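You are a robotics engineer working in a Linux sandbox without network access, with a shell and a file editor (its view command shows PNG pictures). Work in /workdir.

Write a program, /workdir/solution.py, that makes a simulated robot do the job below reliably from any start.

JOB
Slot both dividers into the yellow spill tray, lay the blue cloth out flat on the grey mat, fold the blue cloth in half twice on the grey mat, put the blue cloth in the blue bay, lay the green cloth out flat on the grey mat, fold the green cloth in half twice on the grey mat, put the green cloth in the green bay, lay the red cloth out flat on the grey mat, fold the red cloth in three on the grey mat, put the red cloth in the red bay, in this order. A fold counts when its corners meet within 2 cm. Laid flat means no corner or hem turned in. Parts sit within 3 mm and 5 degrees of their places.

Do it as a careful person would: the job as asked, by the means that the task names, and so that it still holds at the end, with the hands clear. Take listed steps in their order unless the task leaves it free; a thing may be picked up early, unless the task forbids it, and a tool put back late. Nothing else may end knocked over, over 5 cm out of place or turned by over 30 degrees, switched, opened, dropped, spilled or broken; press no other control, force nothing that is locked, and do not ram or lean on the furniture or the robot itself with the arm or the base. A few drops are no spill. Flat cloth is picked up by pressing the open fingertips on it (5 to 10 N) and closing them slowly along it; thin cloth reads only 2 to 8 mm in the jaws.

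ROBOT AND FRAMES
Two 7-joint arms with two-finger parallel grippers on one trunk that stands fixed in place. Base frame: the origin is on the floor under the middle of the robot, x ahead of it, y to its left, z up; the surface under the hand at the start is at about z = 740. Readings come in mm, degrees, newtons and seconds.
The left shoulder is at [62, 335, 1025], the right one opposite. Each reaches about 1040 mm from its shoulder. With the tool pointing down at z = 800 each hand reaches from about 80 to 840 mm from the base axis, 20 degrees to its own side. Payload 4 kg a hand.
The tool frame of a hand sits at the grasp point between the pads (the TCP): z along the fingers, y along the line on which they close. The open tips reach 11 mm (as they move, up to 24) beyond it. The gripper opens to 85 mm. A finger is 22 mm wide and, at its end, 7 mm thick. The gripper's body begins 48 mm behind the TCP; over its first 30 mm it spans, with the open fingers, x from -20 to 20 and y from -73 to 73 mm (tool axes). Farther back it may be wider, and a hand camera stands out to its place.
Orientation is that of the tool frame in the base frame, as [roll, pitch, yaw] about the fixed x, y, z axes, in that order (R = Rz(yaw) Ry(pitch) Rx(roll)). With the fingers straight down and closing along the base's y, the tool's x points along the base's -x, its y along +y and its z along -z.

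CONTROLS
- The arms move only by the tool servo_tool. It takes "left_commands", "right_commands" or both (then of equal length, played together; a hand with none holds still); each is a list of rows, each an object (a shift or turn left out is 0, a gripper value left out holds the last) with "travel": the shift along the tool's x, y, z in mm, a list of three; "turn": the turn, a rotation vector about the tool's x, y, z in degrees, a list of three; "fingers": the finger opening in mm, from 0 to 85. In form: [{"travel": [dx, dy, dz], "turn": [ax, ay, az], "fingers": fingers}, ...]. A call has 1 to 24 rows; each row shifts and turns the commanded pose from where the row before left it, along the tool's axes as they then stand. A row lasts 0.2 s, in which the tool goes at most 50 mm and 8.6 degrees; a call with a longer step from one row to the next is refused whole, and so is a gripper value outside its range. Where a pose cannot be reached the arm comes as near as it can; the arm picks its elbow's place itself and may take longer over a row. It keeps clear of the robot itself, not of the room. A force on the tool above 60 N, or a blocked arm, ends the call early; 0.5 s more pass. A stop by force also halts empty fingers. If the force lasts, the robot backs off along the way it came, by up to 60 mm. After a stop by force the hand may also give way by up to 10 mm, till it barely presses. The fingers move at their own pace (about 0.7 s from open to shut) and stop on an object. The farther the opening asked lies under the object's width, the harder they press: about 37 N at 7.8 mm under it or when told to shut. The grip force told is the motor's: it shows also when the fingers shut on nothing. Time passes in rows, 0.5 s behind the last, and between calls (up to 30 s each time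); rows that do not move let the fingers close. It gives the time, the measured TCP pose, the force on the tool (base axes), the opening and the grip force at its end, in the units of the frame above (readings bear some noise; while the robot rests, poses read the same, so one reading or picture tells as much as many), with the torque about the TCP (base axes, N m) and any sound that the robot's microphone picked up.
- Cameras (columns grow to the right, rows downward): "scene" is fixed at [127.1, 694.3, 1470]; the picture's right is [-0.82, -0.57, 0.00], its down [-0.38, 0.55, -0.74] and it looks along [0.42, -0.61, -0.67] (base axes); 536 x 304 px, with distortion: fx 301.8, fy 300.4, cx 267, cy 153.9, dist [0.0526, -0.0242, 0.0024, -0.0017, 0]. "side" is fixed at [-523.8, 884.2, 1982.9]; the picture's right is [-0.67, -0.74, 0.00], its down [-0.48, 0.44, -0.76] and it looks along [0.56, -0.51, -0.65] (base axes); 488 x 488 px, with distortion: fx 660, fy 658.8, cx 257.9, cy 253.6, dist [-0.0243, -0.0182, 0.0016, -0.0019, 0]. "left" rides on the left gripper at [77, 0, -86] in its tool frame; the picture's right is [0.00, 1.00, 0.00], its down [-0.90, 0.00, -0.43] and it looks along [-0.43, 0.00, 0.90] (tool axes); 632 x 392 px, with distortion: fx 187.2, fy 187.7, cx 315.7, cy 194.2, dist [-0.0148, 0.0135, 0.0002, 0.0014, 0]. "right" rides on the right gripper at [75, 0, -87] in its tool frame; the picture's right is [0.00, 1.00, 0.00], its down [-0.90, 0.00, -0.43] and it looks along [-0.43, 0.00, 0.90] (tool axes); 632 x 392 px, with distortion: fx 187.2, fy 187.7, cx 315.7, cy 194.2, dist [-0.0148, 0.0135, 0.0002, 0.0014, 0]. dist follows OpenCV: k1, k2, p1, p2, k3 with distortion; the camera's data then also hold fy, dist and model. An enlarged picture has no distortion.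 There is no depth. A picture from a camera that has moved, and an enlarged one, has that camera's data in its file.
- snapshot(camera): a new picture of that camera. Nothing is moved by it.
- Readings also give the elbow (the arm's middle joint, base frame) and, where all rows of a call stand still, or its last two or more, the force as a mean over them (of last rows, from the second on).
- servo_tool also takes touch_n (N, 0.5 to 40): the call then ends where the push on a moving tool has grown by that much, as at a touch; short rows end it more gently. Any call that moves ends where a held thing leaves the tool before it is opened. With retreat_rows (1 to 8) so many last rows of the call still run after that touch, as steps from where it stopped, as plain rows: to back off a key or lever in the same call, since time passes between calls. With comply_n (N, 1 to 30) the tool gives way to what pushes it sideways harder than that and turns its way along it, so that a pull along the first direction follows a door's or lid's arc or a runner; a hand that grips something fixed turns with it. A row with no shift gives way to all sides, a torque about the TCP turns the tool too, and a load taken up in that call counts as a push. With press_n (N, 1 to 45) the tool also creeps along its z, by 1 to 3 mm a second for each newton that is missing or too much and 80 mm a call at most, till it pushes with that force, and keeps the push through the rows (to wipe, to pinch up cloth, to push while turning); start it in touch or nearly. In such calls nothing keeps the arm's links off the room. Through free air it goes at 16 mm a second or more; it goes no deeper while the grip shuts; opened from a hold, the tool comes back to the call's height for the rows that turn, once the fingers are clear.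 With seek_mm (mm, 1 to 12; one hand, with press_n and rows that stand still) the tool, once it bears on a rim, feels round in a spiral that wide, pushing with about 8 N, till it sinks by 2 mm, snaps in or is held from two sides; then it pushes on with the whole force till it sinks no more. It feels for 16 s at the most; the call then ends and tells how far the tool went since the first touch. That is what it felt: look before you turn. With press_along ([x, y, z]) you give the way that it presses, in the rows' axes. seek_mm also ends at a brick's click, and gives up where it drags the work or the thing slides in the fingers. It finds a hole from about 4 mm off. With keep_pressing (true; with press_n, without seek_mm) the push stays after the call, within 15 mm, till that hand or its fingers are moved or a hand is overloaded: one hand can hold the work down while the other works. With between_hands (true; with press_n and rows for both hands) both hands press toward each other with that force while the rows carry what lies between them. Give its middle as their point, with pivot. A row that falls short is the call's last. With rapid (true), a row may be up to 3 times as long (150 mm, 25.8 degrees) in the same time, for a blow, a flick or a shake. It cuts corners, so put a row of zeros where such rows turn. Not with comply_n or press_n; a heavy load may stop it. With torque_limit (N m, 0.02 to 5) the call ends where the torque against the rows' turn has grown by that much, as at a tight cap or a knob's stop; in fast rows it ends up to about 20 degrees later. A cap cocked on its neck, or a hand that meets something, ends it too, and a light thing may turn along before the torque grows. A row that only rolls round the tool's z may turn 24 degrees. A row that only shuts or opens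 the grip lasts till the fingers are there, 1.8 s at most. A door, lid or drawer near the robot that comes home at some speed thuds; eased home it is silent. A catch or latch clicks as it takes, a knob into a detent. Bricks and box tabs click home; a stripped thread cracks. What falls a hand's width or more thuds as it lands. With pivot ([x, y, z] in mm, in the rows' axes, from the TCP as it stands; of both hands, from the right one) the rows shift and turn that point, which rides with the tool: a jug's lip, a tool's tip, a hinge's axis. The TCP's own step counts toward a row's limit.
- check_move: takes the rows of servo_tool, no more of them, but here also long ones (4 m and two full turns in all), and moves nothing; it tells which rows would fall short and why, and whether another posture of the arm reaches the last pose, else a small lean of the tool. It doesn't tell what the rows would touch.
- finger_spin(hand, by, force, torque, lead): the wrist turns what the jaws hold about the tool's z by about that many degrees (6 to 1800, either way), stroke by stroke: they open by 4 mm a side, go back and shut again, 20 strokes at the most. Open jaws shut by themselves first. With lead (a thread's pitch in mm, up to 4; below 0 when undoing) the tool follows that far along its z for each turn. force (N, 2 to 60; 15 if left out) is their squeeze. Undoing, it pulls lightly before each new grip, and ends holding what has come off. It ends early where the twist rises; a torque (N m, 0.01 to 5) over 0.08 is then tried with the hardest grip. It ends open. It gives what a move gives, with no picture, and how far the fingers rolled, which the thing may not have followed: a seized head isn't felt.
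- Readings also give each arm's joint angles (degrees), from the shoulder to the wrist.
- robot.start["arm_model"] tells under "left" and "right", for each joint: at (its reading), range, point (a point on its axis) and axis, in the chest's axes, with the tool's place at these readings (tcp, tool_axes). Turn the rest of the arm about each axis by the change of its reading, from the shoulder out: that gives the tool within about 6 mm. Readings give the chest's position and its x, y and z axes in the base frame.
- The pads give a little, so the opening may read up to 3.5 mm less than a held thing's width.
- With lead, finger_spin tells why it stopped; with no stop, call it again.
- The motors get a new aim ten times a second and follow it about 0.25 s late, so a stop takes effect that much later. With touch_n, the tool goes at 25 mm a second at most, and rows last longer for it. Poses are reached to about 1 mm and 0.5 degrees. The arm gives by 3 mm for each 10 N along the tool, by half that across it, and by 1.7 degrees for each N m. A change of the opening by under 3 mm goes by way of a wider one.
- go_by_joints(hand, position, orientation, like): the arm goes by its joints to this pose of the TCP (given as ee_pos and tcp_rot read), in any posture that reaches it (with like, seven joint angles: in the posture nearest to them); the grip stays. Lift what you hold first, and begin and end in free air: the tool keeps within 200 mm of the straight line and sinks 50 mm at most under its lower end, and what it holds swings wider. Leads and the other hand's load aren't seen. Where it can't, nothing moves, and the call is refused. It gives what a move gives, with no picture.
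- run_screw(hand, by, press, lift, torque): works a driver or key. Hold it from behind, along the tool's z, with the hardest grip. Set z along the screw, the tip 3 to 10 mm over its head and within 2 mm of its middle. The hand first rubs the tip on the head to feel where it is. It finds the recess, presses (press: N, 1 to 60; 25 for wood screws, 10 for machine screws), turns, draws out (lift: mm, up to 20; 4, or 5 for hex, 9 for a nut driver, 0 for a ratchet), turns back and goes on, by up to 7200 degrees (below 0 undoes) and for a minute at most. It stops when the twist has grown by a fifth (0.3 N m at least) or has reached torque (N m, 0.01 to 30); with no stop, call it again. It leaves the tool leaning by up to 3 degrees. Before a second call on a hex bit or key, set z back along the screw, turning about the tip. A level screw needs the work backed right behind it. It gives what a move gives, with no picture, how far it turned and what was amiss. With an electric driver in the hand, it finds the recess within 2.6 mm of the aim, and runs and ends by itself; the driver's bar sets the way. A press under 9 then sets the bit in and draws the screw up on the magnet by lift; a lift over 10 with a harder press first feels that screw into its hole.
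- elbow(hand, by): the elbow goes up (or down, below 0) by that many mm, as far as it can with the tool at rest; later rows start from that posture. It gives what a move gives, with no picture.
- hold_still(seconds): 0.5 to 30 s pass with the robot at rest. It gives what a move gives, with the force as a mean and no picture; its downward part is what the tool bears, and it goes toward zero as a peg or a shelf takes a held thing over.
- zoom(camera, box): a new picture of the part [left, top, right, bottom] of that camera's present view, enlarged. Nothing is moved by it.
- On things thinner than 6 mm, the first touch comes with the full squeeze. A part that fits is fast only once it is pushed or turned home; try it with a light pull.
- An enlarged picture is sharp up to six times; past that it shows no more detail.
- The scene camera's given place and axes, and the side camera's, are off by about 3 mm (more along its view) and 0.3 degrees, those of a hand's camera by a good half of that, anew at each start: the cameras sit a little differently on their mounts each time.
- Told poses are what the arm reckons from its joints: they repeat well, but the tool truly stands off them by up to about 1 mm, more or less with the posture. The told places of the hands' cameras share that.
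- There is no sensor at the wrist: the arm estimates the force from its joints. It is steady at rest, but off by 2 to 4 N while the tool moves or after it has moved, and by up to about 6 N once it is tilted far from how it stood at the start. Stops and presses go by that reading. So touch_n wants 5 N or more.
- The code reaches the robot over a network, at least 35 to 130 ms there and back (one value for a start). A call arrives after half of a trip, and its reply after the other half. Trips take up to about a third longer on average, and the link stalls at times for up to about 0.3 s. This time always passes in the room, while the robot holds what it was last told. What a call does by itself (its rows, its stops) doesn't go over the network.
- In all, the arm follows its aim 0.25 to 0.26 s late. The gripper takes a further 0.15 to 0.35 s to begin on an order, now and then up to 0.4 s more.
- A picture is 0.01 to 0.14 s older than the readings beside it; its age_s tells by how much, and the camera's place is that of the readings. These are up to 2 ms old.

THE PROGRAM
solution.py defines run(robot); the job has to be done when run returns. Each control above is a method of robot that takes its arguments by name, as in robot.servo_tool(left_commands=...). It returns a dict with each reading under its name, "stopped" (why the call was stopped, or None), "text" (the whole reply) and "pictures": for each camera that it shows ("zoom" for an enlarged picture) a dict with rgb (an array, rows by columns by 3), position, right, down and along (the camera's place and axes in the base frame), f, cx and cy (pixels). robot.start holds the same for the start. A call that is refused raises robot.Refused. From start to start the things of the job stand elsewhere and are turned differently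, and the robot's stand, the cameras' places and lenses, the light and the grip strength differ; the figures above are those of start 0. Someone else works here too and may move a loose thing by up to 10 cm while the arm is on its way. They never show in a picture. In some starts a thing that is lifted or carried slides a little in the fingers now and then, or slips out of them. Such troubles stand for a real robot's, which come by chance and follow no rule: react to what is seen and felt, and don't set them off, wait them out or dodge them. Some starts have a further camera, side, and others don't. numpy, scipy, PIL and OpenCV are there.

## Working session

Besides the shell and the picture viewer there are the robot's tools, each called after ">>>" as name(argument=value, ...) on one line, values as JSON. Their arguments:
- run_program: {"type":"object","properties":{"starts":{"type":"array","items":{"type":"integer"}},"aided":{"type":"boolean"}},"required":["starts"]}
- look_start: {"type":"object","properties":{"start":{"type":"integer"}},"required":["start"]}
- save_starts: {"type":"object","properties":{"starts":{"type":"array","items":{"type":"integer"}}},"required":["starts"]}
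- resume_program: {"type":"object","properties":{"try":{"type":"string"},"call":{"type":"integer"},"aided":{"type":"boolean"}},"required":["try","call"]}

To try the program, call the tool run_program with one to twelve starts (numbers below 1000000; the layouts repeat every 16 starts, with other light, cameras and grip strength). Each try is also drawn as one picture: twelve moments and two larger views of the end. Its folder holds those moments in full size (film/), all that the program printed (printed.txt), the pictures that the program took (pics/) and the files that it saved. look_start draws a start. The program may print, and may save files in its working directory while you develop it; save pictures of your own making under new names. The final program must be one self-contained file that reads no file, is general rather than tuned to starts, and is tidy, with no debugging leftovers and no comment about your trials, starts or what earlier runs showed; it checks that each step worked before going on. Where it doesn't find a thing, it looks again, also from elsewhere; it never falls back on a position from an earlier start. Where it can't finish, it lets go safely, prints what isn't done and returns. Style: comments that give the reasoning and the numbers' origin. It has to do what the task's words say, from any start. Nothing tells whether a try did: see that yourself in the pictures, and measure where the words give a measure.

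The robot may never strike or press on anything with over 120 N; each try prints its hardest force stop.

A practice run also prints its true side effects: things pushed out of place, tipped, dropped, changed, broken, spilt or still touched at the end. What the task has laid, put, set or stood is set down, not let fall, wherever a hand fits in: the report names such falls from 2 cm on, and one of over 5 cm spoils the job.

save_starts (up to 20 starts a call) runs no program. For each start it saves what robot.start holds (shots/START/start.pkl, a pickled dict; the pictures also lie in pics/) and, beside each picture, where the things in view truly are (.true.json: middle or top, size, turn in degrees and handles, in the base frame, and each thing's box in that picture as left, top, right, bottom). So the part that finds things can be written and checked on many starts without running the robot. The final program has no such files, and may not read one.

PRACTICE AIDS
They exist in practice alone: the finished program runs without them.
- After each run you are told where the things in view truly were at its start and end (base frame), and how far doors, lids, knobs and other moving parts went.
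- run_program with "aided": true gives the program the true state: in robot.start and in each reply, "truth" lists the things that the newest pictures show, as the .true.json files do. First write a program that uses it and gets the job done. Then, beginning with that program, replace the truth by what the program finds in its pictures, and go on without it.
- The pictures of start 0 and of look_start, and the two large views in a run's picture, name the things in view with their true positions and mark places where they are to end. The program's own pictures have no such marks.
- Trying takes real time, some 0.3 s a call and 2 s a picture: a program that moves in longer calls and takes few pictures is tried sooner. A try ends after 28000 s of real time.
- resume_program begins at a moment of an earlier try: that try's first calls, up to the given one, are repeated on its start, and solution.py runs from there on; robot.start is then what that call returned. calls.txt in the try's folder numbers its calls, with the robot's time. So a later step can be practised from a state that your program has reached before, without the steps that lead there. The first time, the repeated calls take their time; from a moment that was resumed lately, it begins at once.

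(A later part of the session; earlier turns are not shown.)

```bash
cd /workdir; cat dev/c_see.py dev/e_div.py; cat dev/b.sh; cat dev/dbg.py; cat dev/xroom.py; ls runs | tail -20; ls runs/053_start57 | head; nproc
```

```text
# ---------------------------------------------------------------- seeing rigid things

def box(size):
    """The corners of a box about the middle of its base."""
    return np.array(list(itertools.product((-0.5, 0.5), (-0.5, 0.5), (0, 1)))) * size


def block(place, size, foot):
    """The corners of an upright box at (x, y, heading)."""
    return vec(place[:2], foot) + box(size) @ turn_about(UP, place[2]).T


def darkness(pic):
    return -np.log(pic['rgb'].max(-1).astype(np.float32) + 15)


def fit_outline(pic, image, solid, guess, reaches=(10, 4, 2), contrast=0.2):
    """Fit the silhouette of a convex solid to the places where the image falls off most steeply,
    sought within the reaches (mm). solid(parameters) gives its corners. Returns the parameters and
    the share of the outline that the picture bears out."""
    image = cv2.GaussianBlur(image.astype(np.float32), (0, 0), 0.6)
    scale = pic['f'] / ((solid(guess).mean(0) - pic['position']) @ pic['along'])
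    for reach in np.maximum(scale * vec(reaches), 2):
        uv = project(pic, solid(guess))
        hull = cv2.convexHull(uv.astype(np.float32), returnPoints=False)[:, 0]
        spots = [(i, j, t) for i, j in zip(hull, np.roll(hull, -1))
                 for t in np.linspace(0.1, 0.9, int(np.clip(norm(uv[i] - uv[j]) / 5, 6, 50)))]
        first, second, share = (np.array(column) for column in zip(*spots))

        def outline(parameters):
            corners = solid(parameters)
            return project(pic, corners[first] + share[:, None] * (corners[second] - corners[first]))

        out = np.array([-normal(unit(run)) for run in uv[second] - uv[first]])
        steps = np.arange(-reach - 1.5, reach + 1.6, 0.125)
        grid = (outline(guess)[:, None] + steps[:, None] * out[:, None]).astype(np.float32)
        profiles = cv2.remap(image, grid[..., 0], grid[..., 1], cv2.INTER_CUBIC, borderMode=cv2.BORDER_REPLICATE)
        falls = profiles[:, :-24] - profiles[:, 24:]
        found = outline(guess) + steps[12 + falls.argmax(1)][:, None] * out
        sharp = (falls.max(1) > contrast) & ((found > 1) & (found < vec(image.shape[::-1]) - 2)).all(1)
        if sharp.sum() < 12:
            return guess, 0.
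        # The slight pull toward the guess settles what the picture leaves open.
        fit = optimize.least_squares(lambda p, guess=guess: vec(((outline(p) - found) * out).sum(1)[sharp], 0.05 * (p - guess)),
                                     guess, loss='cauchy', f_scale=reach / 4)
        guess = fit.x
    return guess, np.sum(np.abs(fit.fun[:sharp.sum()]) < max(1.2 * scale, 1)) / len(sharp)


def table_plan(pic, z, cell):
    """As much as the picture shows of what lies within the arms' reach."""
    coarse = Plan(pic, (100, -700), (1100, 750), z, 20.)
    return Plan(pic, coarse.xy[coarse.seen].min(0) - 40, coarse.xy[coarse.seen].max(0) + 40, z, cell)


def largest_patch(plan, mask, least, most=np.inf):
    """The points of the mask's largest patch that covers between so many square mm, or None."""
    labels = ndimage.label(mask & plan.seen)[0]
    sizes = np.bincount(labels.ravel(), minlength=2)[1:] * plan.cell ** 2
    sizes[sizes > most] = 0
    return plan.xy[labels == sizes.argmax() + 1] if sizes.max() > least else None


def yellowness(pic):
    return np.clip(colour_strength(pic['rgb'], 'yellow'), 0, 1)


def spot_tray(pic):
    """The (x, y, heading) of as much of the tray as is in view, or None."""
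    plan = table_plan(pic, RIM, 2.)
    # The closing bridges the dividers.
    points = largest_patch(plan, ndimage.binary_closing(plan.map(yellowness(pic)) > 0.5, iterations=6), 15000)
    if points is None:
        return None
    corners = cv2.boxPoints(cv2.minAreaRect(points.astype(np.float32)))
    return vec(corners.mean(0), wrap(heading(corners[1] - corners[0]), 90))


def fit_tray(pic, guess):
    """The tray's (x, y, heading) and how much higher than the table the picture makes it stand, and the share borne out."""
    def corners(p):
        # The rim overhangs the walls by 4 mm.
        return np.vstack([block(p, vec(TRAY, 0), RIM + p[3]), block(p, vec(TRAY - 8, 0), TABLE + p[3])])

    return fit_outline(pic, yellowness(pic), corners, vec(guess, 0), (14, 7, 4, 2))


def spot_mat(pic):
    """The middle of the mat's top, or None: a rectangle whose four sides are all darker than the table beside them."""
    plan = table_plan(pic, MAT_TOP, 3.)
    grey = plan.map(darkness(pic))
    plain = ndimage.binary_erosion(plan.seen & (plan.map(np.abs(tints(pic['rgb'])).max(-1)) < 0.3), iterations=2)
    sides = []
    for axis, side in itertools.product((0, 1), (-1, 1)):
        step = np.clip(np.roll(grey, side, 1 - axis) - np.roll(grey, -side, 1 - axis), -0.1, 0.1) * plain
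        step = ndimage.uniform_filter1d(step, int(MAT[1 - axis] / plan.cell), axis)
        sides.append(ndimage.maximum_filter1d(np.roll(step, -side * round(MAT[axis] / 2 / plan.cell), 1 - axis), 3, 1 - axis))
    guess = vec(plan.xy[np.unravel_index(np.sum(sides, 0).argmax(), grey.shape)], 0, 0)
    place, share = fit_outline(pic, darkness(pic), lambda p: block(p, vec(MAT, 0), MAT_TOP + p[3]), guess, contrast=0.07)
    return vec(place[:2], MAT_TOP + place[3]) if share > 0.45 and abs(place[3]) < 15 else None


def spot_cloth(pic, colour, keep_out):
    """About where the cloth lies, or None."""
    plan = table_plan(pic, TABLE + 10, 3.)
    mask = ndimage.binary_closing(plan.map(colour_strength(pic['rgb'], colour)) > 0.42) & ~keep_out(plan.xy)
    points = largest_patch(plan, mask, 3000, 1.3 * np.prod(CLOTHS[colour]))
    return None if points is None else (points.min(0) + points.max(0)) / 2


def fit_divider(pic, length, guess, foot):
    # Its faces are lit unlike each other; clipped, they look alike.
    dark = darkness(pic)
    return fit_outline(pic, np.minimum(dark, np.median(dark) + 0.8), lambda p: block(p, vec(length, THICK, HIGH), foot), guess, contrast=0.12)


def spot_divider(pic, length, keep_out):
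    """The (x, y, heading) of a divider that stands on its edge, or None: a thin dark line of its length."""
    plan = table_plan(pic, TABLE + HIGH, 2.)
    dark = darkness(pic)
    thin = cv2.morphologyEx(np.where(plan.seen, plan.map(dark), dark.max()), cv2.MORPH_TOPHAT, np.ones((21, 21)))
    thin = np.clip((thin - 0.25) / 0.3, 0, 1) * plan.seen * (plan.map(np.abs(tints(pic['rgb'])).max(-1)) < 0.45)
    thin = ndimage.maximum_filter(thin, 2).astype(np.float32)
    cells = int(length / plan.cell) - 6
    line = np.zeros((5, cells + 42), np.float32)
    # What goes on beyond either end counts against it, and so does what cannot be seen there.
    line[2] = vec([-0.6 / 15] * 15, [0] * 6, [1 / cells] * cells, [0] * 6, [-0.6 / 15] * 15)
    found = []
    for angle in np.arange(-90, 90, 1.5):
        turned = ndimage.rotate(line, -angle, order=1)
        scores = cv2.filter2D(thin, -1, turned) + cv2.filter2D((~plan.seen).astype(np.float32), -1, np.minimum(turned, 0))
        at = np.unravel_index(np.where(keep_out(plan.xy), 0, scores).argmax(), scores.shape)
        found.append((scores[at], *plan.xy[at], angle))
    score, *guess = max(found)
    if score < 0.6:
        return None
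    # In the stand it is 5 mm above the table; the height between serves for both.
    place, share = fit_divider(pic, length, vec(guess), TABLE + 2)
    return place if share > 0.3 else None


def fit_held_divider(pic, length, pos, rot):
    """The origin and axes of a divider that lies in the plane between the fingers, or None."""
    upright = rot @ np.diag([1., -1., -1.])

    def placed(p, points):
        return pos + (vec(p[0], 0, p[1]) + points @ turn_about([0, 1, 0], p[2]).T) @ upright.T

    def rim(margin):
        u, v = np.linspace(-0.45, 0.45, 16) * length, np.linspace(0.2, 0.8, 6) * HIGH
        return np.array([(a, 0, b) for a in u for b in (-margin, HIGH + margin)] + [(a * (length / 2 + margin), 0, b) for a in (-1, 1) for b in v])

    guesses = np.array(list(itertools.product(range(-28, 53, 4), range(-56, -19, 4), np.arange(-21, 22, 1.5), [0])))
    dark = darkness(pic)
    inside, outside = (sample(pic, np.array([placed(p, points) for p in guesses]), dark)[0] for points in (rim(-4), rim(4)))
    guess = guesses[np.clip(inside - outside, -0.4, 0.4).sum(1).argmax()]
    fit, share = fit_outline(pic, dark, lambda p: placed(p, box(vec(length + p[3], THICK, HIGH))), guess, (6, 4, 2), 0.15)
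    return (placed(fit, np.zeros(3)), upright @ turn_about([0, 1, 0], fit[2])) if share > 0.5 and abs(fit[3]) < 7 else None


# ---------------------------------------------------------------- dividers

class Divider:
    """A plate that stands on its edge. Its own frame has its origin in the middle of the lower
    edge, x along it and z up. The right hand holds it from above, the camera toward +x."""

    def __init__(self, rig, room, name, length, slot, turn, hold, dip):
        self.rig, self.room, self.name, self.length = rig, room, name, length
        self.slot, self.turn, self.hold, self.dip = vec(slot), turn, hold, dip
        self.in_hand = None

    def locate(self, near):
        rig, room = self.rig, self.room
        for place in room.search(lambda pic: spot_divider(pic, self.length, room.over_tray), near):
            room.present('right', rig.view_pose('right', vec(place[:2], TABLE + HIGH), 300, 0))
            pic = rig.close_up('right', block(place, vec(self.length + 60, 60, HIGH), TABLE))
            place, share = fit_divider(pic, self.length, place, TABLE + 2)
            if share > 0.3:
                return place
        raise Trouble('the %s is not to be seen' % self.name)

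    def still_there(self, place):
        """From right above: whether the upper edge shows as a dark line where it is expected."""
        pic = self.rig.wide_view('right')
        e = along(place[2])
        grid = place[:2] + np.arange(-0.45, 0.45, 0.01)[:, None, None] * self.length * e + np.arange(-24, 25)[:, None] * normal(e)
        dark, seen = sample(pic, np.dstack([grid, np.full(grid.shape[:2], TABLE + 2 + HIGH)]), darkness(pic))
        line = dark[:, 20:29].max(1) - dark.min(1)
        return np.mean(line[seen.all(1)] > 0.35) > 0.8

    def take(self, place, check=True):
        """Grip it with the fingertips 13 mm above the table, lift it over the other divider, and bring it above the tray."""
        rig, room = self.rig, self.room
        # Far off, the hand has to lean; the plate then tips with the closing fingers.
        for lean, side in itertools.product(range(0, 40, 4), sorted((place[2], place[2] + 180), key=lambda s: abs(wrap(s - 60)))):
            rot = hand_down(side, lean, wrap(side + 90, 180))
            pos = vec(place[:2] - self.hold * along(side), TABLE + 13) - TIP * rot[:, 2]
            if rig.reaches('right', pos + 65 * UP, rot):
                break
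        else:
            raise Trouble('the %s is out of reach' % self.name)
        above = pos - 60 * rot[:, 2] + 5 * UP if lean < 10 else pos + vec(20 * -rot[:2, 2], 62)
        room.travel({'right': (above, rot)}, {'right': 22})
        if check and not self.still_there(place):
            return False
        if not rig.move({'right': (pos, rot)}, step=10, touch_n=10):
            rig.set_fingers(['right'], 0)
            if self.holding():
                height = FLOOR + HIGH + 20 + 13 + TIP
                waypoint = vec(room.in_tray(vec(130, -30)), height)
                rig.follow({'right': [(vec(pos[:2], height), rot), (waypoint, hand_down(side)), self.show_pose()]}, 25)
                return self.holding()
        rig.set_fingers(['right'], 22)
        rig.move({'right': (above, rot)})
        return False

    def holding(self):
        return 2 < self.rig.gap('right') < 7

    def show_pose(self):
        """Lengthwise above the tray's right half, 12 mm over the height of a slotted divider."""
        return vec(self.room.in_tray(vec(-self.hold, -60)), FLOOR + HIGH + 12 + 13 + TIP), hand_down(self.room.tray[2])

    def gauge(self):
        """See from the side how it sits in the fingers, where it can slide and tip in its own plane.
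        The tray in the same picture makes up for that camera's error. Tells whether the tray is where it was."""
        rig, room = self.rig, self.room
        rig.move({'right': self.show_pose()}, step=25)
        pos, rot = rig.pos('right'), rig.rot('right')
        for elevation in (35, 45, 28):
            rig.move({'left': rig.side_view('left', vec(room.tray[:2], RIM + 20), -90, elevation, 400)}, fingers={'left': 85})
            pic = rig.close_up('left', block(room.tray, vec(TRAY + 20, 110), TABLE))
            seen, share = fit_tray(pic, room.tray)
            error = vec(seen[:2] - room.tray[:2], seen[3])
            settled = share > 0.4 and norm(error) < 16 and abs(seen[2] - room.tray[2]) < 1
            found = fit_held_divider(dict(pic, position=pic['position'] - error * settled), self.length, pos, rot)
            if found:
                origin, axes = found
                self.in_hand = axes.T @ (pos - origin), axes.T @ rot
                rig.move({'left': room.park('left')})
                return settled
        raise Trouble('the %s is not to be seen in the hand' % self.name)

    def tool_pose(self, forward, aside, z, dip):
        """The hand's pose with the plate shifted from its slots, its lower edge at z and its front end dipped."""
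        axes = turn_about(UP, self.room.tray[2] + self.turn)
        origin = vec(self.room.in_tray(self.slot), z) + axes @ vec(forward, aside, 0)
        axes = axes @ turn_about([0, 1, 0], dip)
        return origin + axes @ self.in_hand[0], axes @ self.in_hand[1]

    def insert(self, aside):
        """The plate has 1 mm of play at each end, and the slots' chamfers only guide it sideways. So the
        front end goes in first, a little short, and is pushed to the back of its slot; then the rear end is clear."""
        rig = self.rig
        level = RIM + 2.5 - self.length / 2 * np.radians(self.dip)
        rig.move({'right': self.tool_pose(-2.5, aside, FLOOR + HIGH + 10, self.dip)}, step=25)
        way = [self.tool_pose(forward, aside, z, dip) for forward, z, dip in (
            (-2.5, level, self.dip), (3, level, self.dip), (3, level - 9, self.dip), (2.5, level - 16, 0), (2.5, FLOOR - 1, 0))]
        rig.move({'right': way}, step=4, touch_n=12)
        if rig.pos('right')[2] < way[-1][0][2] + 7:
            rig.set_fingers(['right'], 22)
            rig.move({'right': (rig.pos('right') + 60 * UP, None)})
            return True
        rig.move({'right': (vec(rig.pos('right')[:2], self.show_pose()[0][2]), None)}, step=12)
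        return False

    def press_home(self):
        """Push on the upper edge with the shut fingers. The height at which they stop tells whether it is down."""
        rig = self.rig
        side = self.room.tray[2] + self.turn
        point = self.room.in_tray(self.slot) + 2.5 * along(side) - min(self.hold, 25) * along(side)
        rig.move({'right': (vec(point, FLOOR + HIGH + TIP + 25), hand_down(side))}, fingers=0)
        touched = rig.move({'right': (vec(point, FLOOR + HIGH + TIP - 8), None)}, step=3, touch_n=12)
        above = rig.pos('right')[2] - TIP - FLOOR - HIGH
        rig.move({'right': (rig.pos('right') + 60 * UP, None)})
        return bool(touched) and above < 2.5

    def seen_in_tray(self):
        """Its (x, y, heading) if it stands about in its slots, and whether it is truly in them."""
        pic, tray = self.room.find_tray()
        slot = vec(self.room.in_tray(self.slot, tray), tray[2] + self.turn)
        place, share = fit_outline(pic, 1 - yellowness(pic), lambda p: block(p, vec(self.length, THICK, HIGH), FLOOR), slot, (14, 4, 2))
        if share < 0.4:
            return None, False
        aside = (place - slot)[:2] @ normal(along(slot[2]))
        return place + self.room.tray - tray, abs(aside) + self.length / 2 * abs(np.radians(place[2] - slot[2])) < 3

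    def slot_in(self):
        room, place = self.room, None
        for aside in (0, 0, 0, 0, 1.5, -1.5, 0, 3, -3):
            if self.holding():
                room.find_tray()
            elif not (self.take(self.locate(room.in_tray(vec(290, 90)))) if place is None else self.take(place, False)):
                place = None
                continue
            if not self.gauge():
                room.find_tray()
                self.gauge()
            if self.insert(aside):
                down = self.press_home()
                place, between = self.seen_in_tray()
                if down and between:
                    return
        raise Trouble('the %s does not go into its slots' % self.name)
cd /workdir; cat dev/a_core.py dev/b_cloth_see.py dev/c_see.py dev/c_room.py dev/e_div.py dev/d_cloth.py dev/dbg.py dev/xlib.py dev/xroom.py dev/xdiv.py dev/$1.py > solution.py; (cd /tmp; python3 -c "exec(open('/workdir/solution.py').read())"); date

# ======== DEV ONLY
import pickle, time, os, re, traceback, glob, json
np.set_printoptions(precision=1, suppress=True, linewidth=200)
TRUTH = {}; T0 = time.time(); NPIC = [0]; TAG = ['']
LOG = open('log.txt', 'w')
def log(*a):
    print('%4.0f' % (time.time() - T0), *a, file=LOG, flush=True)
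_call = Rig.call
def call(self, control, **kw):
    r = _call(self, control, **kw)
    self.n = getattr(self, 'n', 0) + 1
    for t in r.get('truth') or []: TRUTH[t['name']] = t
    ex = [l for l in r['text'].split('\n') if not l.startswith(('left_', 'right_', 'chest', 'time_s', 'taken', 'stops so')) and 'joints allow' not in l and 'of its own' not in l and 'hardest press' not in l]
    if control in ('zoom', 'snapshot'):
        pic = list(r['pictures'].values())[0]
        pickle.dump(dict(pic=pic, truth=r.get('truth'), tag=TAG[0], reply={k: v for k, v in self.reply.items() if k not in ('pictures', 'text', 'truth')}), open('p%03d.pkl' % self.n, 'wb'))
        log('#%d' % self.n, control, kw['camera'], TAG[0])
    else:
        hs = [h for h in HANDS if h + '_commands' in kw or kw.get('hand') == h]
        log('#%d' % self.n, 't=%.1f' % r['time_s'], {k: v for k, v in kw.items() if 'commands' not in k and k not in ('position', 'orientation', 'like')} or '', *['%s p=%s F=%s gap=%s q=%s' % (h[0].upper(), self.pos(h), self.force(h), self.gap(h), np.round(r[h + '_joint angles']).astype(int)) for h in hs], ('!! ' + ' | '.join(ex)) if ex else '')
    return r
Rig.call = call
def dev_start(robot):
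    if 'arm_model' not in robot.start:
        log('resumed', list(robot.start))
    for t in robot.start.get('truth') or []: TRUTH[t['name']] = t
    log(os.getcwd())
def tc(c): return np.array(TRUTH[c + ' cloth']['own_corners'], float)
def state(c, shape=None):
    K = tc(c); log('STATE', TRUTH[c + ' cloth']['lies_open'], TRUTH[c + ' cloth']['top_z'], 'edges', np.linalg.norm(K - np.roll(K, 1, 0), axis=1).round(), 'diag', round(norm(K[0] - K[2])), round(norm(K[1] - K[3])), K.astype(int).tolist())
    if shape: log('SEEN', round(shape.area), shape.sides.round(), shape.missing.round(), shape.quad.round().astype(int).tolist(), 'EXT', shape.extent(X).round())
def op(s):
    TAG[0] = s; log('OP', s)
def make_rig(robot):
    dev_start(robot)
    if robot.start['time_s'] < 0.5: return Rig(robot)
    class S: pass
    s = S(); s.start = pickle.load(open('/workdir/shots/%d/start.pkl' % int(re.findall(r'start(\d+)', os.getcwd())[-1]), 'rb'))
    rig = Rig(s); rig.robot, rig.reply = robot, robot.start
    for f in glob.glob('/workdir/shots/%d/pics/*.true.json' % int(re.findall(r'start(\d+)', os.getcwd())[-1])):
        for t in json.load(open(f))['things']: TRUTH.setdefault(t['name'], t)
    return rig
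def variant():
    n = 0
    while True:
        try: os.close(os.open('/tmp/var%d' % n, os.O_CREAT | os.O_EXCL)); return n
        except FileExistsError: n += 1

SIZES = CLOTHS
def hook(cls, name, before=None, after=None):
    f = getattr(cls, name)
    def g(self, *a, **k):
        if before: before(self, *a, **k)
        r = f(self, *a, **k)
        if after: after(self, r, *a, **k)
        return r
    setattr(cls, name, g)
hook(Cloth, 'look', after=lambda s, r, *a, **k: state(s.colour, r))
hook(Cloth, 'plan', after=lambda s, r, *a: log('PLAN', r and [(h, round(np.degrees(np.arccos(min(-p[0][1][2, 2], 1))))) for h, (g, p) in r[0].items()], r and [round(np.degrees(np.arccos(min(-p[-1][1][2, 2], 1)))) for h, (g, p) in r[0].items()]))
hook(Cloth, 'lay', before=lambda s, g, d, hem: op('lay%d%s%s' % (d, 'W' if hem else '', 'T' if g[0].width == 34 else '')))
hook(Cloth, 'drag_out', before=lambda s, *a: op('single'))
hook(Cloth, 'drape', before=lambda s, ch: op('foldA' if len(ch) > 1 else 'foldB'))
hook(Cloth, 'turn_over', before=lambda s, *a: op('foldC'))
hook(Cloth, 'deliver', before=lambda s, *a: op('stow'))
hook(Cloth, 'is_stowed', after=lambda s, r, sh: log('STOWED', r))
hook(Cloth, 'fetch', before=lambda s, sh: op('fetch'))
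hook(Room, 'check_tray', after=lambda s, r: log('CHECKTRAY', s.tray))
hook(Cloth, 'seen_in_tray', after=lambda s, r, *a: (state(s.colour, r), log('BAY', (tc(s.colour)[:, :2] - TRUTH[s.colour + ' bay']['top'][:2]).astype(int).tolist(), true('spill tray'))))
hook(Cloth, 'carry', after=lambda s, r, jobs, *a: intool(s.rig, s.colour, list(jobs)))

def peek(rig, name, point=None, radius=150, hands=()):
    """dev pictures: scene zoom round a point, and zooms of the fingertips"""
    old = TAG[0]; TAG[0] = name
    if point is not None:
        cam = SCENE[0]; uv = project(cam, np.vstack([ring(point, radius, point[2] - 40), ring(point, radius * .6, point[2] + 60)]))
        c = (uv.min(0) + uv.max(0)) / 2; hh = max(np.ptp(uv[:, 1]) / 2, np.ptp(uv[:, 0]) / 2 / 1.76); half = vec(hh * 1.76, hh)
        c = np.clip(c, half, vec(cam['rgb'].shape[1::-1]) - half)
        rig.call('zoom', camera='scene', box=np.round(vec(c - half, c + half)).astype(int).tolist())
    for h in hands:
        p = rig.pos(h) + 20 * rig.rot(h)[:, 2]
        rig.close_up(h, np.array([p + 55 * s * a for s in (1, -1) for a in rig.rot(h).T[:2]]))
    TAG[0] = old
SCENE = [None]
_mk = make_rig
def make_rig(robot):
    rig = _mk(robot)
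    st = robot.start if robot.start['time_s'] < 0.5 else pickle.load(open('/workdir/shots/%d/start.pkl' % (int(re.findall(r'start(\d+)', os.getcwd())[-1])), 'rb'))
    SCENE[0] = st['pictures']['scene']
    return rig

def profile(rig, room, point, toward, hand='left', radius=75, elev=22, dist=190, tag='prof'):
    """dev: low view looking along the heading `toward`; fingers below the view"""
    for el in (elev, elev + 8, elev + 16, elev + 24):
        d = vec(np.cos(np.radians(el)) * along(toward), -np.sin(np.radians(el)))
        for up in (0, 10, 20):
            rot = hand_down(toward + 180, 90 - el - 25 + up, toward) if up < 100 else None
            pos = point - dist * d - rot @ rig.mount[hand]['position']
            if rig.reaches(hand, pos, rot) and pos[2] > 775:
                rig.move({hand: [(pos + 80 * UP, rot), (pos, rot)]}, fingers=85)
                old = TAG[0]; TAG[0] = tag
                rig.close_up(hand, np.array([point + s * vec(radius * normal(along(toward)), 15) for s in (1, -1)])); TAG[0] = old
                rig.move({hand: (pos + 100 * UP, None)})
                return
    log('no profile')
def side_pose(rig, hand, point, toward, el=28, dist=300):
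    for e in (el, el + 8, el + 16, el + 24):
        d = vec(np.cos(np.radians(e)) * along(toward), -np.sin(np.radians(e)))
        for up in (5, -5, -15):
            for flip in (0, 180):
                rot = hand_down(toward + flip, 90 - e + (up if flip == 0 else -25 - up), toward)
                pos = point - dist * d - rot @ rig.mount[hand]['position']
                if rig.reaches(hand, pos, rot) and pos[2] > 790: return pos, rot
    raise Trouble('no side pose')
def shot(rig, hand, point, radius, tag):
    old = TAG[0]; TAG[0] = tag
    rig.close_up(hand, np.vstack([ring(point, radius, 741), point + 60 * UP])); TAG[0] = old

CUR = ['blue']
_call2 = Rig.call
def call3(self, control, **kw):
    r = _call2(self, control, **kw)
    if control == 'servo_tool' and CUR[0] and CUR[0] + ' cloth' in TRUTH: log('   K', tc(CUR[0]).astype(int).tolist())
    return r
Rig.call = call3
def profiles(rig, room, s, views, tag):
    """dev: low views of the lying cloth from the left/right"""
    for hand, toward in views:
        pts = s.outline; edge = pts[(pts @ along(toward)).argmin()]
        point = vec(s.centre + along(toward) * ((edge - s.centre) @ along(toward)), 748)
        try: pose = side_pose(rig, hand, point, toward, el=22, dist=280)
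        except Trouble: continue
        room.travel({hand: (pose[0] + 60 * UP, pose[1])}, {hand: 85}); rig.move({hand: pose})
        old = TAG[0]; TAG[0] = tag; r = np.ptp(pts @ normal(along(toward))) / 2 + 8
        rig.close_up(hand, np.array([point + k * vec(r * normal(along(toward)), 15) for k in (1, -1)])); TAG[0] = old
        rig.move({hand: (pose[0] + 100 * UP, None)})
PEEK = ['fold[234]', (1, -5, -2)]
def _pk(s, r, jobs, *a):
    pass
    if re.match(PEEK[0], TAG[0]) and len(a) > 1 and a[1] in PEEK[1]: peek(s.rig, 'ph%d' % a[1], hands=list(jobs))
hook(Cloth, 'carry', after=_pk)
hook(Cloth, 'stretch', after=lambda s, r, jobs, most: log('STRETCH', round(r), round(most), [round(norm(s.rig.force(h))) for h in jobs]))
hook(Cloth, 'pinch', after=lambda s, r, jobs, *a: log('PINCH', [s.rig.gap(h) for h in jobs] if r else 'miss', [round(np.linalg.norm(K0[0][:, :2] - g.point, axis=1).min()) for g, _ in jobs.values()], [int(np.linalg.norm(K0[0][:, :2] - g.point, axis=1).argmin()) for g, _ in jobs.values()]), before=lambda s, jobs, *a: K0.__setitem__(0, tc(s.colour)))
K0 = [None]; LIMIT = [1e9]
def _lim(s, *a):
    if s.rig.reply['time_s'] > LIMIT[0]: raise Trouble('time')
hook(Cloth, 'offers', before=_lim)
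hook(Cloth, 'plan', before=lambda s, *a: K0.append(time.process_time()), after=lambda s, *a: (time.process_time() - K0[-1] > 1) and log('SLOWPLAN', time.process_time() - K0[-1]))

hook(Cloth, 'carry', before=lambda s, jobs, *a: (len(a) == 2 and a[1] in (-4, -1) and a[0] > 20 or a == (25, 7, 11)) and log('REGRIP', [s.rig.gap(h) for h in jobs]))
hook(Cloth, 'work_jaws', after=lambda s, r, jobs, *a: log('GAPS', [s.rig.gap(h) for h in jobs]))
hook(Cloth, 'withdraw', before=lambda s, jobs, *a: log('ENDGAP', [s.rig.gap(h) for h in jobs]))
PEEK[0] = 'none'
hook(Cloth, 'is_folded', after=lambda s, r, sh: log('QUART', r, sh.extent(X), round(sh.area / sh.extent(X).prod(), 2), round(sh.roughness(Y), 3)))
hook(Cloth, 'fits', after=lambda s, r, sh, side, *a: log('FITS', r, sh.extent(side), round(sh.area / sh.extent(side).prod(), 2)))
hook(Cloth, 'smooth_corner', before=lambda s, sh, c: op('smooth%d' % norm(sh.nearest(c) - c)))
hook(Cloth, 'put_aside', before=lambda s: op('aside ' + s.colour))
hook(Room, 'approach', after=lambda s, r, *a: r or log('!! UNREACHED'))
049_start39
049_start40
049_start42
049_start43
049_start45
050_start0
051_start1
052_start2
053_start48
053_start49
053_start50
053_start52
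053_start55
053_start57
053_start58
053_start59
053_start64
053_start66
053_start68
053_start73
calls.txt
film
film.png
log.txt
p004.pkl
p006.pkl
p010.pkl
p012.pkl
p016.pkl
p020.pkl
2
```

```bash
cd /workdir; sed -n 18,40p runs/053_start73/calls.txt | cut -c1-200; grep -n "^ *[0-9]* #1[0-9] " runs/053_start73/log.txt | head -3 | cut -c1-100; awk '/#20 /{f=1} f{print} /#62 /{exit}' runs/053_start73/log.txt | cut -c1-260
```

```text
18 46.7 s servo_tool
19 47.9 s servo_tool
20 49.1 s servo_tool
21 52.2 s servo_tool
22 52.3 s zoom
23 56.4 s servo_tool
24 58.2 s servo_tool
25 60.4 s servo_tool
26 62.0 s servo_tool
27 63.7 s servo_tool
28 65.5 s servo_tool
29 67.9 s servo_tool
30 71.5 s servo_tool
31 73.1 s servo_tool
32 74.5 s servo_tool
33 75.8 s servo_tool
34 76.8 s servo_tool
35 78.2 s servo_tool
36 80.0 s servo_tool
37 81.2 s servo_tool
38 84.3 s servo_tool
39 85.2 s elbow
40 87.0 s go_by_joints
21:  56 #10 t=29.9 {'press_n': 7.0} L p=[488.3 448.2 766.1] F=[ 0.1 -0.1  8.5] gap=2.5 q=[-11  43  1
25:  77 #11 t=33.9  L p=[ 580.3  190.9 1030. ] F=[ 0.4  0.5 -0.9] gap=2.5 q=[ 18  33  16  65 -17  84
28:  91 #12 t=36.9 {'touch_n': 6} L p=[ 579.   226.6 1030.2] F=[ 0.8 -2.3 -1.9] gap=2.5 q=[ 15  32  
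 139 #20 t=49.1  L p=[310.8 222.9 859.4] F=[-0.2 -0.2 -0.9] gap=39.5 q=[ 31  16  18 132 -17  37 -90] R p=[308.9   3.2 858.5] F=[-0.8 -0.5  0.5] gap=40.0 q=[ 43  31 -15 104  10  50  29] 
 139    K [[550, 247, 742], [559, -6, 743], [304, -17, 746], [307, 236, 756]]
 144 #21 t=52.2  L p=[ 393.6  110.2 1050.7] F=[-0.8  1.   0.7] gap=39.5 q=[ 35  13   2  91   0  76 -33] R p=[ 420.7 -270.4  959.4] F=[0.4 1.  1.4] gap=40.0 q=[ 18  13  10 108  -3  58  -6] 
 144    K [[550, 247, 742], [559, -6, 743], [304, -17, 746], [307, 236, 756]]
 145 #22 zoom left lay232
 146 STATE 0.96 756.0 edges [244. 253. 255. 253.] diag 361 350 [[550, 247, 742], [559, -6, 743], [304, -17, 746], [307, 236, 756]]
 146 SEEN 62940 [256. 253. 250. 245.] [1. 3. 2. 1.] [[307, 236], [309, -20], [562, -4], [552, 246]] EXT [257. 258.]
 146 OP lay223W
 147 PLAN [('left', 2), ('right', 8)] [13, 15]
 152 #23 t=56.4  L p=[323.2  -6.6 836.6] F=[-0.3  2.1  1.5] gap=38.1 q=[ 52  32   0 106   2  43 -58] R p=[549.9   4.3 837. ] F=[0.3 0.5 1.3] gap=38.4 q=[ 34  54   6  61 -10  72 -22] 
 152    K [[550, 247, 742], [559, -6, 743], [304, -17, 746], [307, 236, 756]]
 157 #24 t=58.2  L p=[323.5  -5.6 766.1] F=[0.8 1.9 0. ] gap=38.1 q=[ 52  41   0 108   2  33 -58] R p=[549.3   4.9 766.9] F=[-1.3 -1.6  0.8] gap=38.4 q=[ 34  59   5  64 -11  64 -22] 
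 157    K [[550, 247, 742], [559, -6, 744], [304, -18, 742], [307, 236, 756]]
 166 #25 t=60.4 {'press_n': 7.0} L p=[323.9  -6.  764.7] F=[-1.4  2.5  7.2] gap=38.1 q=[ 52  41   0 108   2  33 -58] R p=[549.2   4.9 766.1] F=[-2.6 -3.4  7.5] gap=38.9 q=[ 34  59   5  64 -11  64 -22] 
 166    K [[550, 247, 742], [559, -6, 744], [304, -18, 742], [307, 236, 756]]
 174 #26 t=62.0 {'press_n': 7.0} L p=[324.2  -4.3 766.4] F=[-0.7  0.8  8.3] gap=2.5 q=[ 52  40   0 108   2  33 -58] R p=[549.2   6.8 767.9] F=[-1.6  0.4  8.4] gap=2.5 q=[ 34  59   5  64 -11  64 -22] 
 174    K [[554, 237, 742], [551, 7, 751], [307, -5, 743], [309, 227, 757]]
 174 GAPS [2.5, 2.5]
 174 PINCH [2.5, 2.5] [23, 16] [2, 1]
 183 #27 t=63.7  L p=[331.9  -0.1 905. ] F=[2.5 1.1 1.9] gap=2.5 q=[ 51  25   0 102   3  53 -56] R p=[527.8  -9.8 783.1] F=[-3.   1.  -6.5] gap=0.0 q=[ 34  60   6  58 -10  76 -26] !! stopped in row 6 (right hand): the arm was blocked; the commanded pose is now
 183    K [[529, 204, 742], [523, -20, 756], [315, -1, 881], [291, 164, 755]]
 192 #28 t=65.5  L p=[279.6  84.5 986.6] F=[-3.  -1.3  0.9] gap=0.0 q=[ 43   7  -7 111   4  61 -25] R p=[457.9 -16.1 963.1] F=[-1.   1.2  8.2] gap=0.0 q=[ 40  32  12  79 -14  72 -53] !! stopped in row 6 (left hand): the held thing left the tool; the commanded 
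 192    K [[529, 202, 742], [526, -16, 746], [429, -43, 742], [372, 142, 753]]
 197 #29 t=67.9  L p=[ 240.8  222.3 1029.2] F=[ 0.   0.1 -0.6] gap=0.0 q=[ 39 -14   6 121   2  71  56] R p=[ 239.9   -5.3 1027.8] F=[-1.2  0.6  1.1] gap=0.0 q=[  96    5   42  106   -7   63 -142] 
 197    K [[529, 202, 742], [526, -16, 746], [429, -43, 742], [372, 142, 753]]
 197    corner in tool left [  78.6 -122.9  280.5] right [-109.2 -124.4  295.4]
 207 #30 t=71.5  L p=[522.7 222.6 770.1] F=[ 0.3  0.7 -0.3] gap=0.0 q=[ 20  42  10 103 -10  34  86] R p=[521.4  -5.8 770.8] F=[-0.3 -0.3  2.1] gap=0.0 q=[ 49  51  29  88 -41  46 -90] 
 207    K [[529, 204, 742], [531, -4, 742], [429, -45, 742], [373, 142, 754]]
 207    corner in tool left [18.8 -5.2 28.2] right [ 2.3 -8.8 29. ]
 213 #31 t=73.1  L p=[522.8 222.6 770.2] F=[0.6 1.  0.1] gap=26.0 q=[ 20  42  10 103 -10  34  86] R p=[521.2  -6.2 770.4] F=[0.2 0.2 2.3] gap=26.0 q=[ 49  51  29  89 -41  46 -90] 
 213    K [[529, 204, 742], [530, -3, 742], [429, -45, 742], [373, 142, 754]]
 220 #32 t=74.5  L p=[542.  221.8 770.4] F=[ 0.8  1.1 -1.1] gap=26.0 q=[ 19  44   9  99 -10  36  86] R p=[541.7  -5.  771.3] F=[-1.8 -0.5  0.6] gap=26.0 q=[ 48  53  30  85 -40  48 -91] 
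 220    K [[529, 205, 742], [530, -3, 742], [429, -46, 742], [373, 142, 755]]
 220    corner in tool left [16.8 13.9 28. ] right [ 1.9 12.8 28.8]
 225 #33 t=75.8  L p=[542.  221.8 770.3] F=[1.  0.5 0.1] gap=0.0 q=[ 19  44   9  99 -10  36  86] R p=[541.5  -5.  771.1] F=[-2.5 -0.3  1. ] gap=0.0 q=[ 48  53  30  85 -41  48 -91] 
 225    K [[529, 205, 742], [530, -4, 742], [429, -46, 742], [372, 142, 754]]
 225 REGRIP [0.0, 0.0]
 230 #34 t=76.8  L p=[548.8 221.  770.9] F=[0.  0.5 0.6] gap=0.0 q=[12 52  3 79 -5 61 82] R p=[548.4  -4.6 771.9] F=[0.3 0.  1.6] gap=0.0 q=[  36   60   21   65  -33   70 -100] 
 230    K [[529, 205, 742], [529, -4, 742], [429, -46, 742], [372, 142, 754]]
 230    corner in tool left [15.9 12.9 32.6] right [ 4.3 12.1 33.2]
 230 ENDGAP [0.0, 0.0]
 235 #35 t=78.2  L p=[548.8 221.3 770.6] F=[0.7 0.5 0.2] gap=14.0 q=[12 52  3 79 -5 61 82] R p=[548.7  -4.9 771.8] F=[ 0.6 -0.8  1.6] gap=14.0 q=[  36   60   21   65  -33   70 -100] 
 235    K [[529, 205, 742], [529, -4, 742], [429, -46, 742], [372, 142, 754]]
 239 #36 t=80.0  L p=[554.8 221.5 797.4] F=[-0.5  0.6 -0.5] gap=14.0 q=[12 51  2 77 -5 65 82] R p=[555.   -8.9 798.2] F=[-0.3 -0.3  1.5] gap=14.0 q=[  36   58   22   63  -32   74 -100] 
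 239    K [[529, 205, 742], [529, -4, 742], [429, -46, 742], [372, 142, 754]]
 241 #37 t=81.2  L p=[554.7 221.5 858. ] F=[-0.2  1.3 -1.7] gap=40.0 q=[12 46  2 74 -4 73 82] R p=[555.1  -8.4 858.1] F=[-0.1 -0.7  1.1] gap=40.0 q=[  36   54   23   60  -31   80 -103] 
 241    K [[529, 205, 742], [529, -4, 742], [429, -46, 742], [372, 142, 754]]
 245 #38 t=84.3  L p=[ 393.8  110.9 1051.2] F=[-0.3 -0.8 -1. ] gap=40.0 q=[ 50  13  21  91  -5  77 -28] R p=[ 420.7 -270.6  961.1] F=[ 0.4 -1.4  1. ] gap=40.0 q=[ 18  13  10 108  -3  59  -6] 
 245    K [[529, 205, 742], [529, -4, 742], [429, -46, 742], [372, 142, 754]]
 247 #39 t=85.2 {'hand': 'left', 'by': 20.9421090047706} L p=[ 393.6  110.9 1051.2] F=[ 1.3  0.9 -1.4] gap=40.0 q=[ 50  13  21  91  -5  77 -28] !! left hand out of reach, approached as far as the arm can: row 1
 249 #40 t=87.0 {'hand': 'left'} L p=[ 393.7  110.5 1051.6] F=[ 0.7 -0.1 -1.2] gap=40.0 q=[ 34  13   1  91   0  76 -33] 
 251 #41 zoom left lay223W
 251 STATE 0.6 787.0 edges [170. 209. 108. 197.] diag 270 215 [[529, 205, 742], [529, -4, 742], [429, -46, 742], [372, 142, 754]]
 251 SEEN 39217 [273. 192. 234. 201.] [ 8. 92. 11. 19.] [[333, 175], [349, -97], [521, -10], [528, 223]] EXT [264. 214.]
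 251 OP lay233T
 252 PLAN [('right', 0), ('left', 0)] [12, 4]
 258 #42 t=92.1  L p=[506.3 191.4 836.6] F=[0.3 1.  0.2] gap=33.9 q=[ 30  36  20 100 -16  46 -90] R p=[437.3 -31.4 837.5] F=[-0.9  0.6  0.8] gap=33.9 q=[ 38  37  -1  97   1  46 -10] 
 258    K [[529, 205, 742], [529, -4, 742], [429, -46, 742], [372, 142, 754]]
 262 #43 t=93.3  L p=[507.  190.9 766. ] F=[ 0.5 -0.4  2.8] gap=33.9 q=[ 28  44  17 102 -19  37 -87] R p=[435.4 -31.  766.6] F=[-0.3 -0.1  1.4] gap=33.9 q=[38 44  0 99  0 37 -9] 
 262    K [[529, 204, 742], [529, -4, 742], [428, -44, 742], [371, 142, 754]]
 272 #44 t=95.5 {'press_n': 7.0} L p=[507.1 190.8 765.8] F=[-0.2 -0.4  7.5] gap=33.9 q=[ 28  44  17 102 -19  37 -87] R p=[435.4 -31.2 766.4] F=[-0.7  1.1  7.2] gap=33.9 q=[38 44  0 99  0 37 -9] 
 272    K [[529, 204, 742], [529, -4, 742], [428, -44, 742], [371, 142, 754]]
 298 #45 t=101.1 {'press_n': 7.0} L p=[507.4 190.9 766.8] F=[ 1.3 -0.4  6.8] gap=2.5 q=[ 28  43  16 102 -19  37 -87] R p=[435.2 -31.  767.4] F=[-1.5 -0.7  6.6] gap=2.8 q=[38 44  0 99  0 37 -9] 
 298    K [[521, 205, 742], [529, -4, 742], [433, -32, 743], [385, 137, 743]]
 298 GAPS [2.8, 2.5]
 298 PINCH [2.8, 2.5] [16, 26] [2, 0]
 312 #46 t=103.4  L p=[ 535.8  208.7 1004.8] F=[-1.7  2.9  3.4] gap=0.0 q=[ 30  27  24  81 -11  74 -93] R p=[ 489.6  -23.6 1000.7] F=[-0.4 -0.6  1. ] gap=2.0 q=[32 32 -6 72  3 76 14] !! stopped in row 9 (left hand): the held thing left the tool; the commanded 
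 312    K [[558, 107, 742], [527, -7, 742], [487, -28, 972], [422, -45, 772]]
 322 #47 t=105.5  L p=[ 579.8  226.2 1028.8] F=[-0.4  0.1 -0.2] gap=0.0 q=[ 24  32  24  67 -13  83 -91] R p=[ 581.2   -7.6 1042.1] F=[-0.5  0.3  0.8] gap=0.0 q=[ 27  45 -13  40   9  94  54] !! stopped in row 5 (right hand): the held thing left the tool; the co
 322    K [[555, 106, 742], [523, -15, 742], [673, -27, 744], [512, -56, 749]]
 325 #48 t=107.1  L p=[ 580.1  227.2 1030.9] F=[-0.9 -0.6 -0.1] gap=0.0 q=[ 24  32  24  67 -13  84 -91] R p=[ 579.8   -6.4 1029.7] F=[-0.6 -1.2  2.7] gap=0.0 q=[ 28  46 -13  41   9  94  54] 
 325    K [[555, 106, 742], [523, -15, 742], [673, -27, 744], [512, -56, 749]]
 325    corner in tool right [-48.6 -67.3 281. ] left [-120.3  -23.2  289.4]
 331 #49 t=110.5 {'touch_n': 6} L p=[ 580.3  282.3 1030.4] F=[ 0.9 -0.2 -0.3] gap=0.0 q=[ 19  31  25  69 -13  83 -85] R p=[ 580.1  -61.1 1029.9] F=[-0.8  0.   1.5] gap=0.0 q=[ 22  41 -13  51   9  89  58] 
 331    K [[555, 106, 742], [523, -15, 742], [673, -27, 744], [512, -56, 749]]
 331 STRETCH 335 344 [2, 1]
 336 #50 t=113.4  L p=[331.5 312.5 770.8] F=[0.8 0.1 0. ] gap=0.0 q=[ 21  33  20 132 -19  25 -75] R p=[326.9 -22.2 769.3] F=[-0.3 -1.3  0.4] gap=0.0 q=[ 42  39 -10 113  14  29  28] 
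 336    K [[555, 106, 742], [523, -15, 742], [673, -27, 744], [512, -56, 749]]
 336    corner in tool right [-34.1 185.   20.4] left [-207.4  224.3  -10.6]
 339 #51 t=114.8  L p=[331.2 312.8 770.3] F=[-0.5 -0.1 -0.9] gap=26.0 q=[ 21  33  20 132 -19  25 -75] R p=[327.1 -21.9 769.5] F=[-0.5 -0.2  0.3] gap=26.0 q=[ 42  39 -10 113  14  29  28] 
 339    K [[555, 106, 742], [523, -15, 742], [673, -27, 744], [512, -56, 749]]
 341 #52 t=116.3  L p=[309.3 312.3 771.4] F=[-0.1 -0.2  0.5] gap=26.0 q=[ 21  32  19 136 -20  22 -75] R p=[307.2 -21.8 769.3] F=[0.4 0.4 1.2] gap=26.0 q=[ 44  38 -10 116  14  28  26] 
 341    K [[555, 106, 742], [523, -15, 742], [673, -27, 744], [512, -56, 749]]
 341    corner in tool right [-34.5 204.8  20.1] left [-207.2  246.4  -13.1]
 342 #53 t=117.5  L p=[309.3 312.5 771.3] F=[1.  1.1 0.6] gap=0.0 q=[ 20  32  19 136 -20  22 -74] R p=[307.4 -21.6 769.4] F=[ 0.1 -0.4  1.4] gap=0.0 q=[ 44  38 -10 116  14  28  26] 
 342    K [[555, 106, 742], [523, -15, 742], [673, -27, 744], [512, -56, 749]]
 342 REGRIP [0.0, 0.0]
 344 #54 t=118.5  L p=[308.8 311.8 770.9] F=[0.2 0.7 0.6] gap=0.0 q=[ 19  30  16 141 -22  14 -73] R p=[302.9 -19.7 771.2] F=[-0.7 -0.1  1.2] gap=0.0 q=[ 64  38   4 117  21  27  11] 
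 344    K [[555, 106, 742], [523, -15, 742], [673, -27, 744], [512, -56, 749]]
 344    corner in tool right [-34.1 201.   63. ] left [-205.3  248.2    7.8]
 344 ENDGAP [0.0, 0.0]
 346 #55 t=119.9  L p=[308.7 311.9 770.8] F=[0.2 0.5 1.6] gap=14.0 q=[ 19  30  16 141 -22  14 -73] R p=[302.6 -19.2 771.3] F=[-1.7  0.9  0.7] gap=14.0 q=[ 64  38   4 117  21  27  11] 
 346    K [[555, 106, 742], [523, -15, 742], [673, -27, 744], [512, -56, 749]]
 348 #56 t=120.9  L p=[310.  310.6 798.4] F=[0.6 1.1 0.6] gap=14.0 q=[ 25  25  22 139 -19  21 -76] R p=[296.9 -16.4 798.9] F=[-0.3 -0.6  0.2] gap=14.0 q=[ 64  34   3 116  20  32  12] 
 348    K [[555, 106, 742], [523, -15, 742], [673, -27, 744], [512, -56, 749]]
 350 #57 t=122.2  L p=[310.  310.9 858.7] F=[0.5 0.2 1.5] gap=40.0 q=[ 34  14  32 135  -8  35 -86] R p=[297.5 -16.7 858.8] F=[-1.7 -0.8  2. ] gap=40.0 q=[ 62  26   0 113  18  42  15] 
 350    K [[555, 106, 742], [523, -15, 742], [673, -27, 744], [512, -56, 749]]
 354 #58 t=125.2  L p=[ 395.2  109.2 1049.2] F=[-0.9  0.   0.4] gap=40.0 q=[ 42  14  11  90  -2  77 -31] R p=[ 420.  -269.6  960.8] F=[-1.4  0.8  1.9] gap=40.0 q=[ 29  14  25 109  -7  59  -2] 
 354    K [[555, 106, 742], [523, -15, 742], [673, -27, 744], [512, -56, 749]]
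 355 #59 t=126.1 {'hand': 'right', 'by': 21.3725337952028} R p=[ 419.8 -269.5  960.7] F=[-0.4  0.2  0.7] gap=40.0 q=[ 30  14  25 109  -7  59  -2] !! right hand out of reach, approached as far as the arm can: row 1
 358 #60 t=128.1 {'hand': 'right'} R p=[ 420.1 -270.3  959.7] F=[-0.6  0.2  1.1] gap=40.0 q=[ 10  14   1 108   0  59  -9] 
 360 #61 zoom left lay233T
 363 #62 t=130.3  L p=[ 514.    12.2 1052. ] F=[ 0.1  1.6 -1.3] gap=40.0 q=[ 40  35  11  57  -6  88 -31] R p=[ 419.8 -269.8  959.9] F=[-1.3  0.   0.3] gap=40.0 q=[ 11  13   1 108   0  58  -9] 
```

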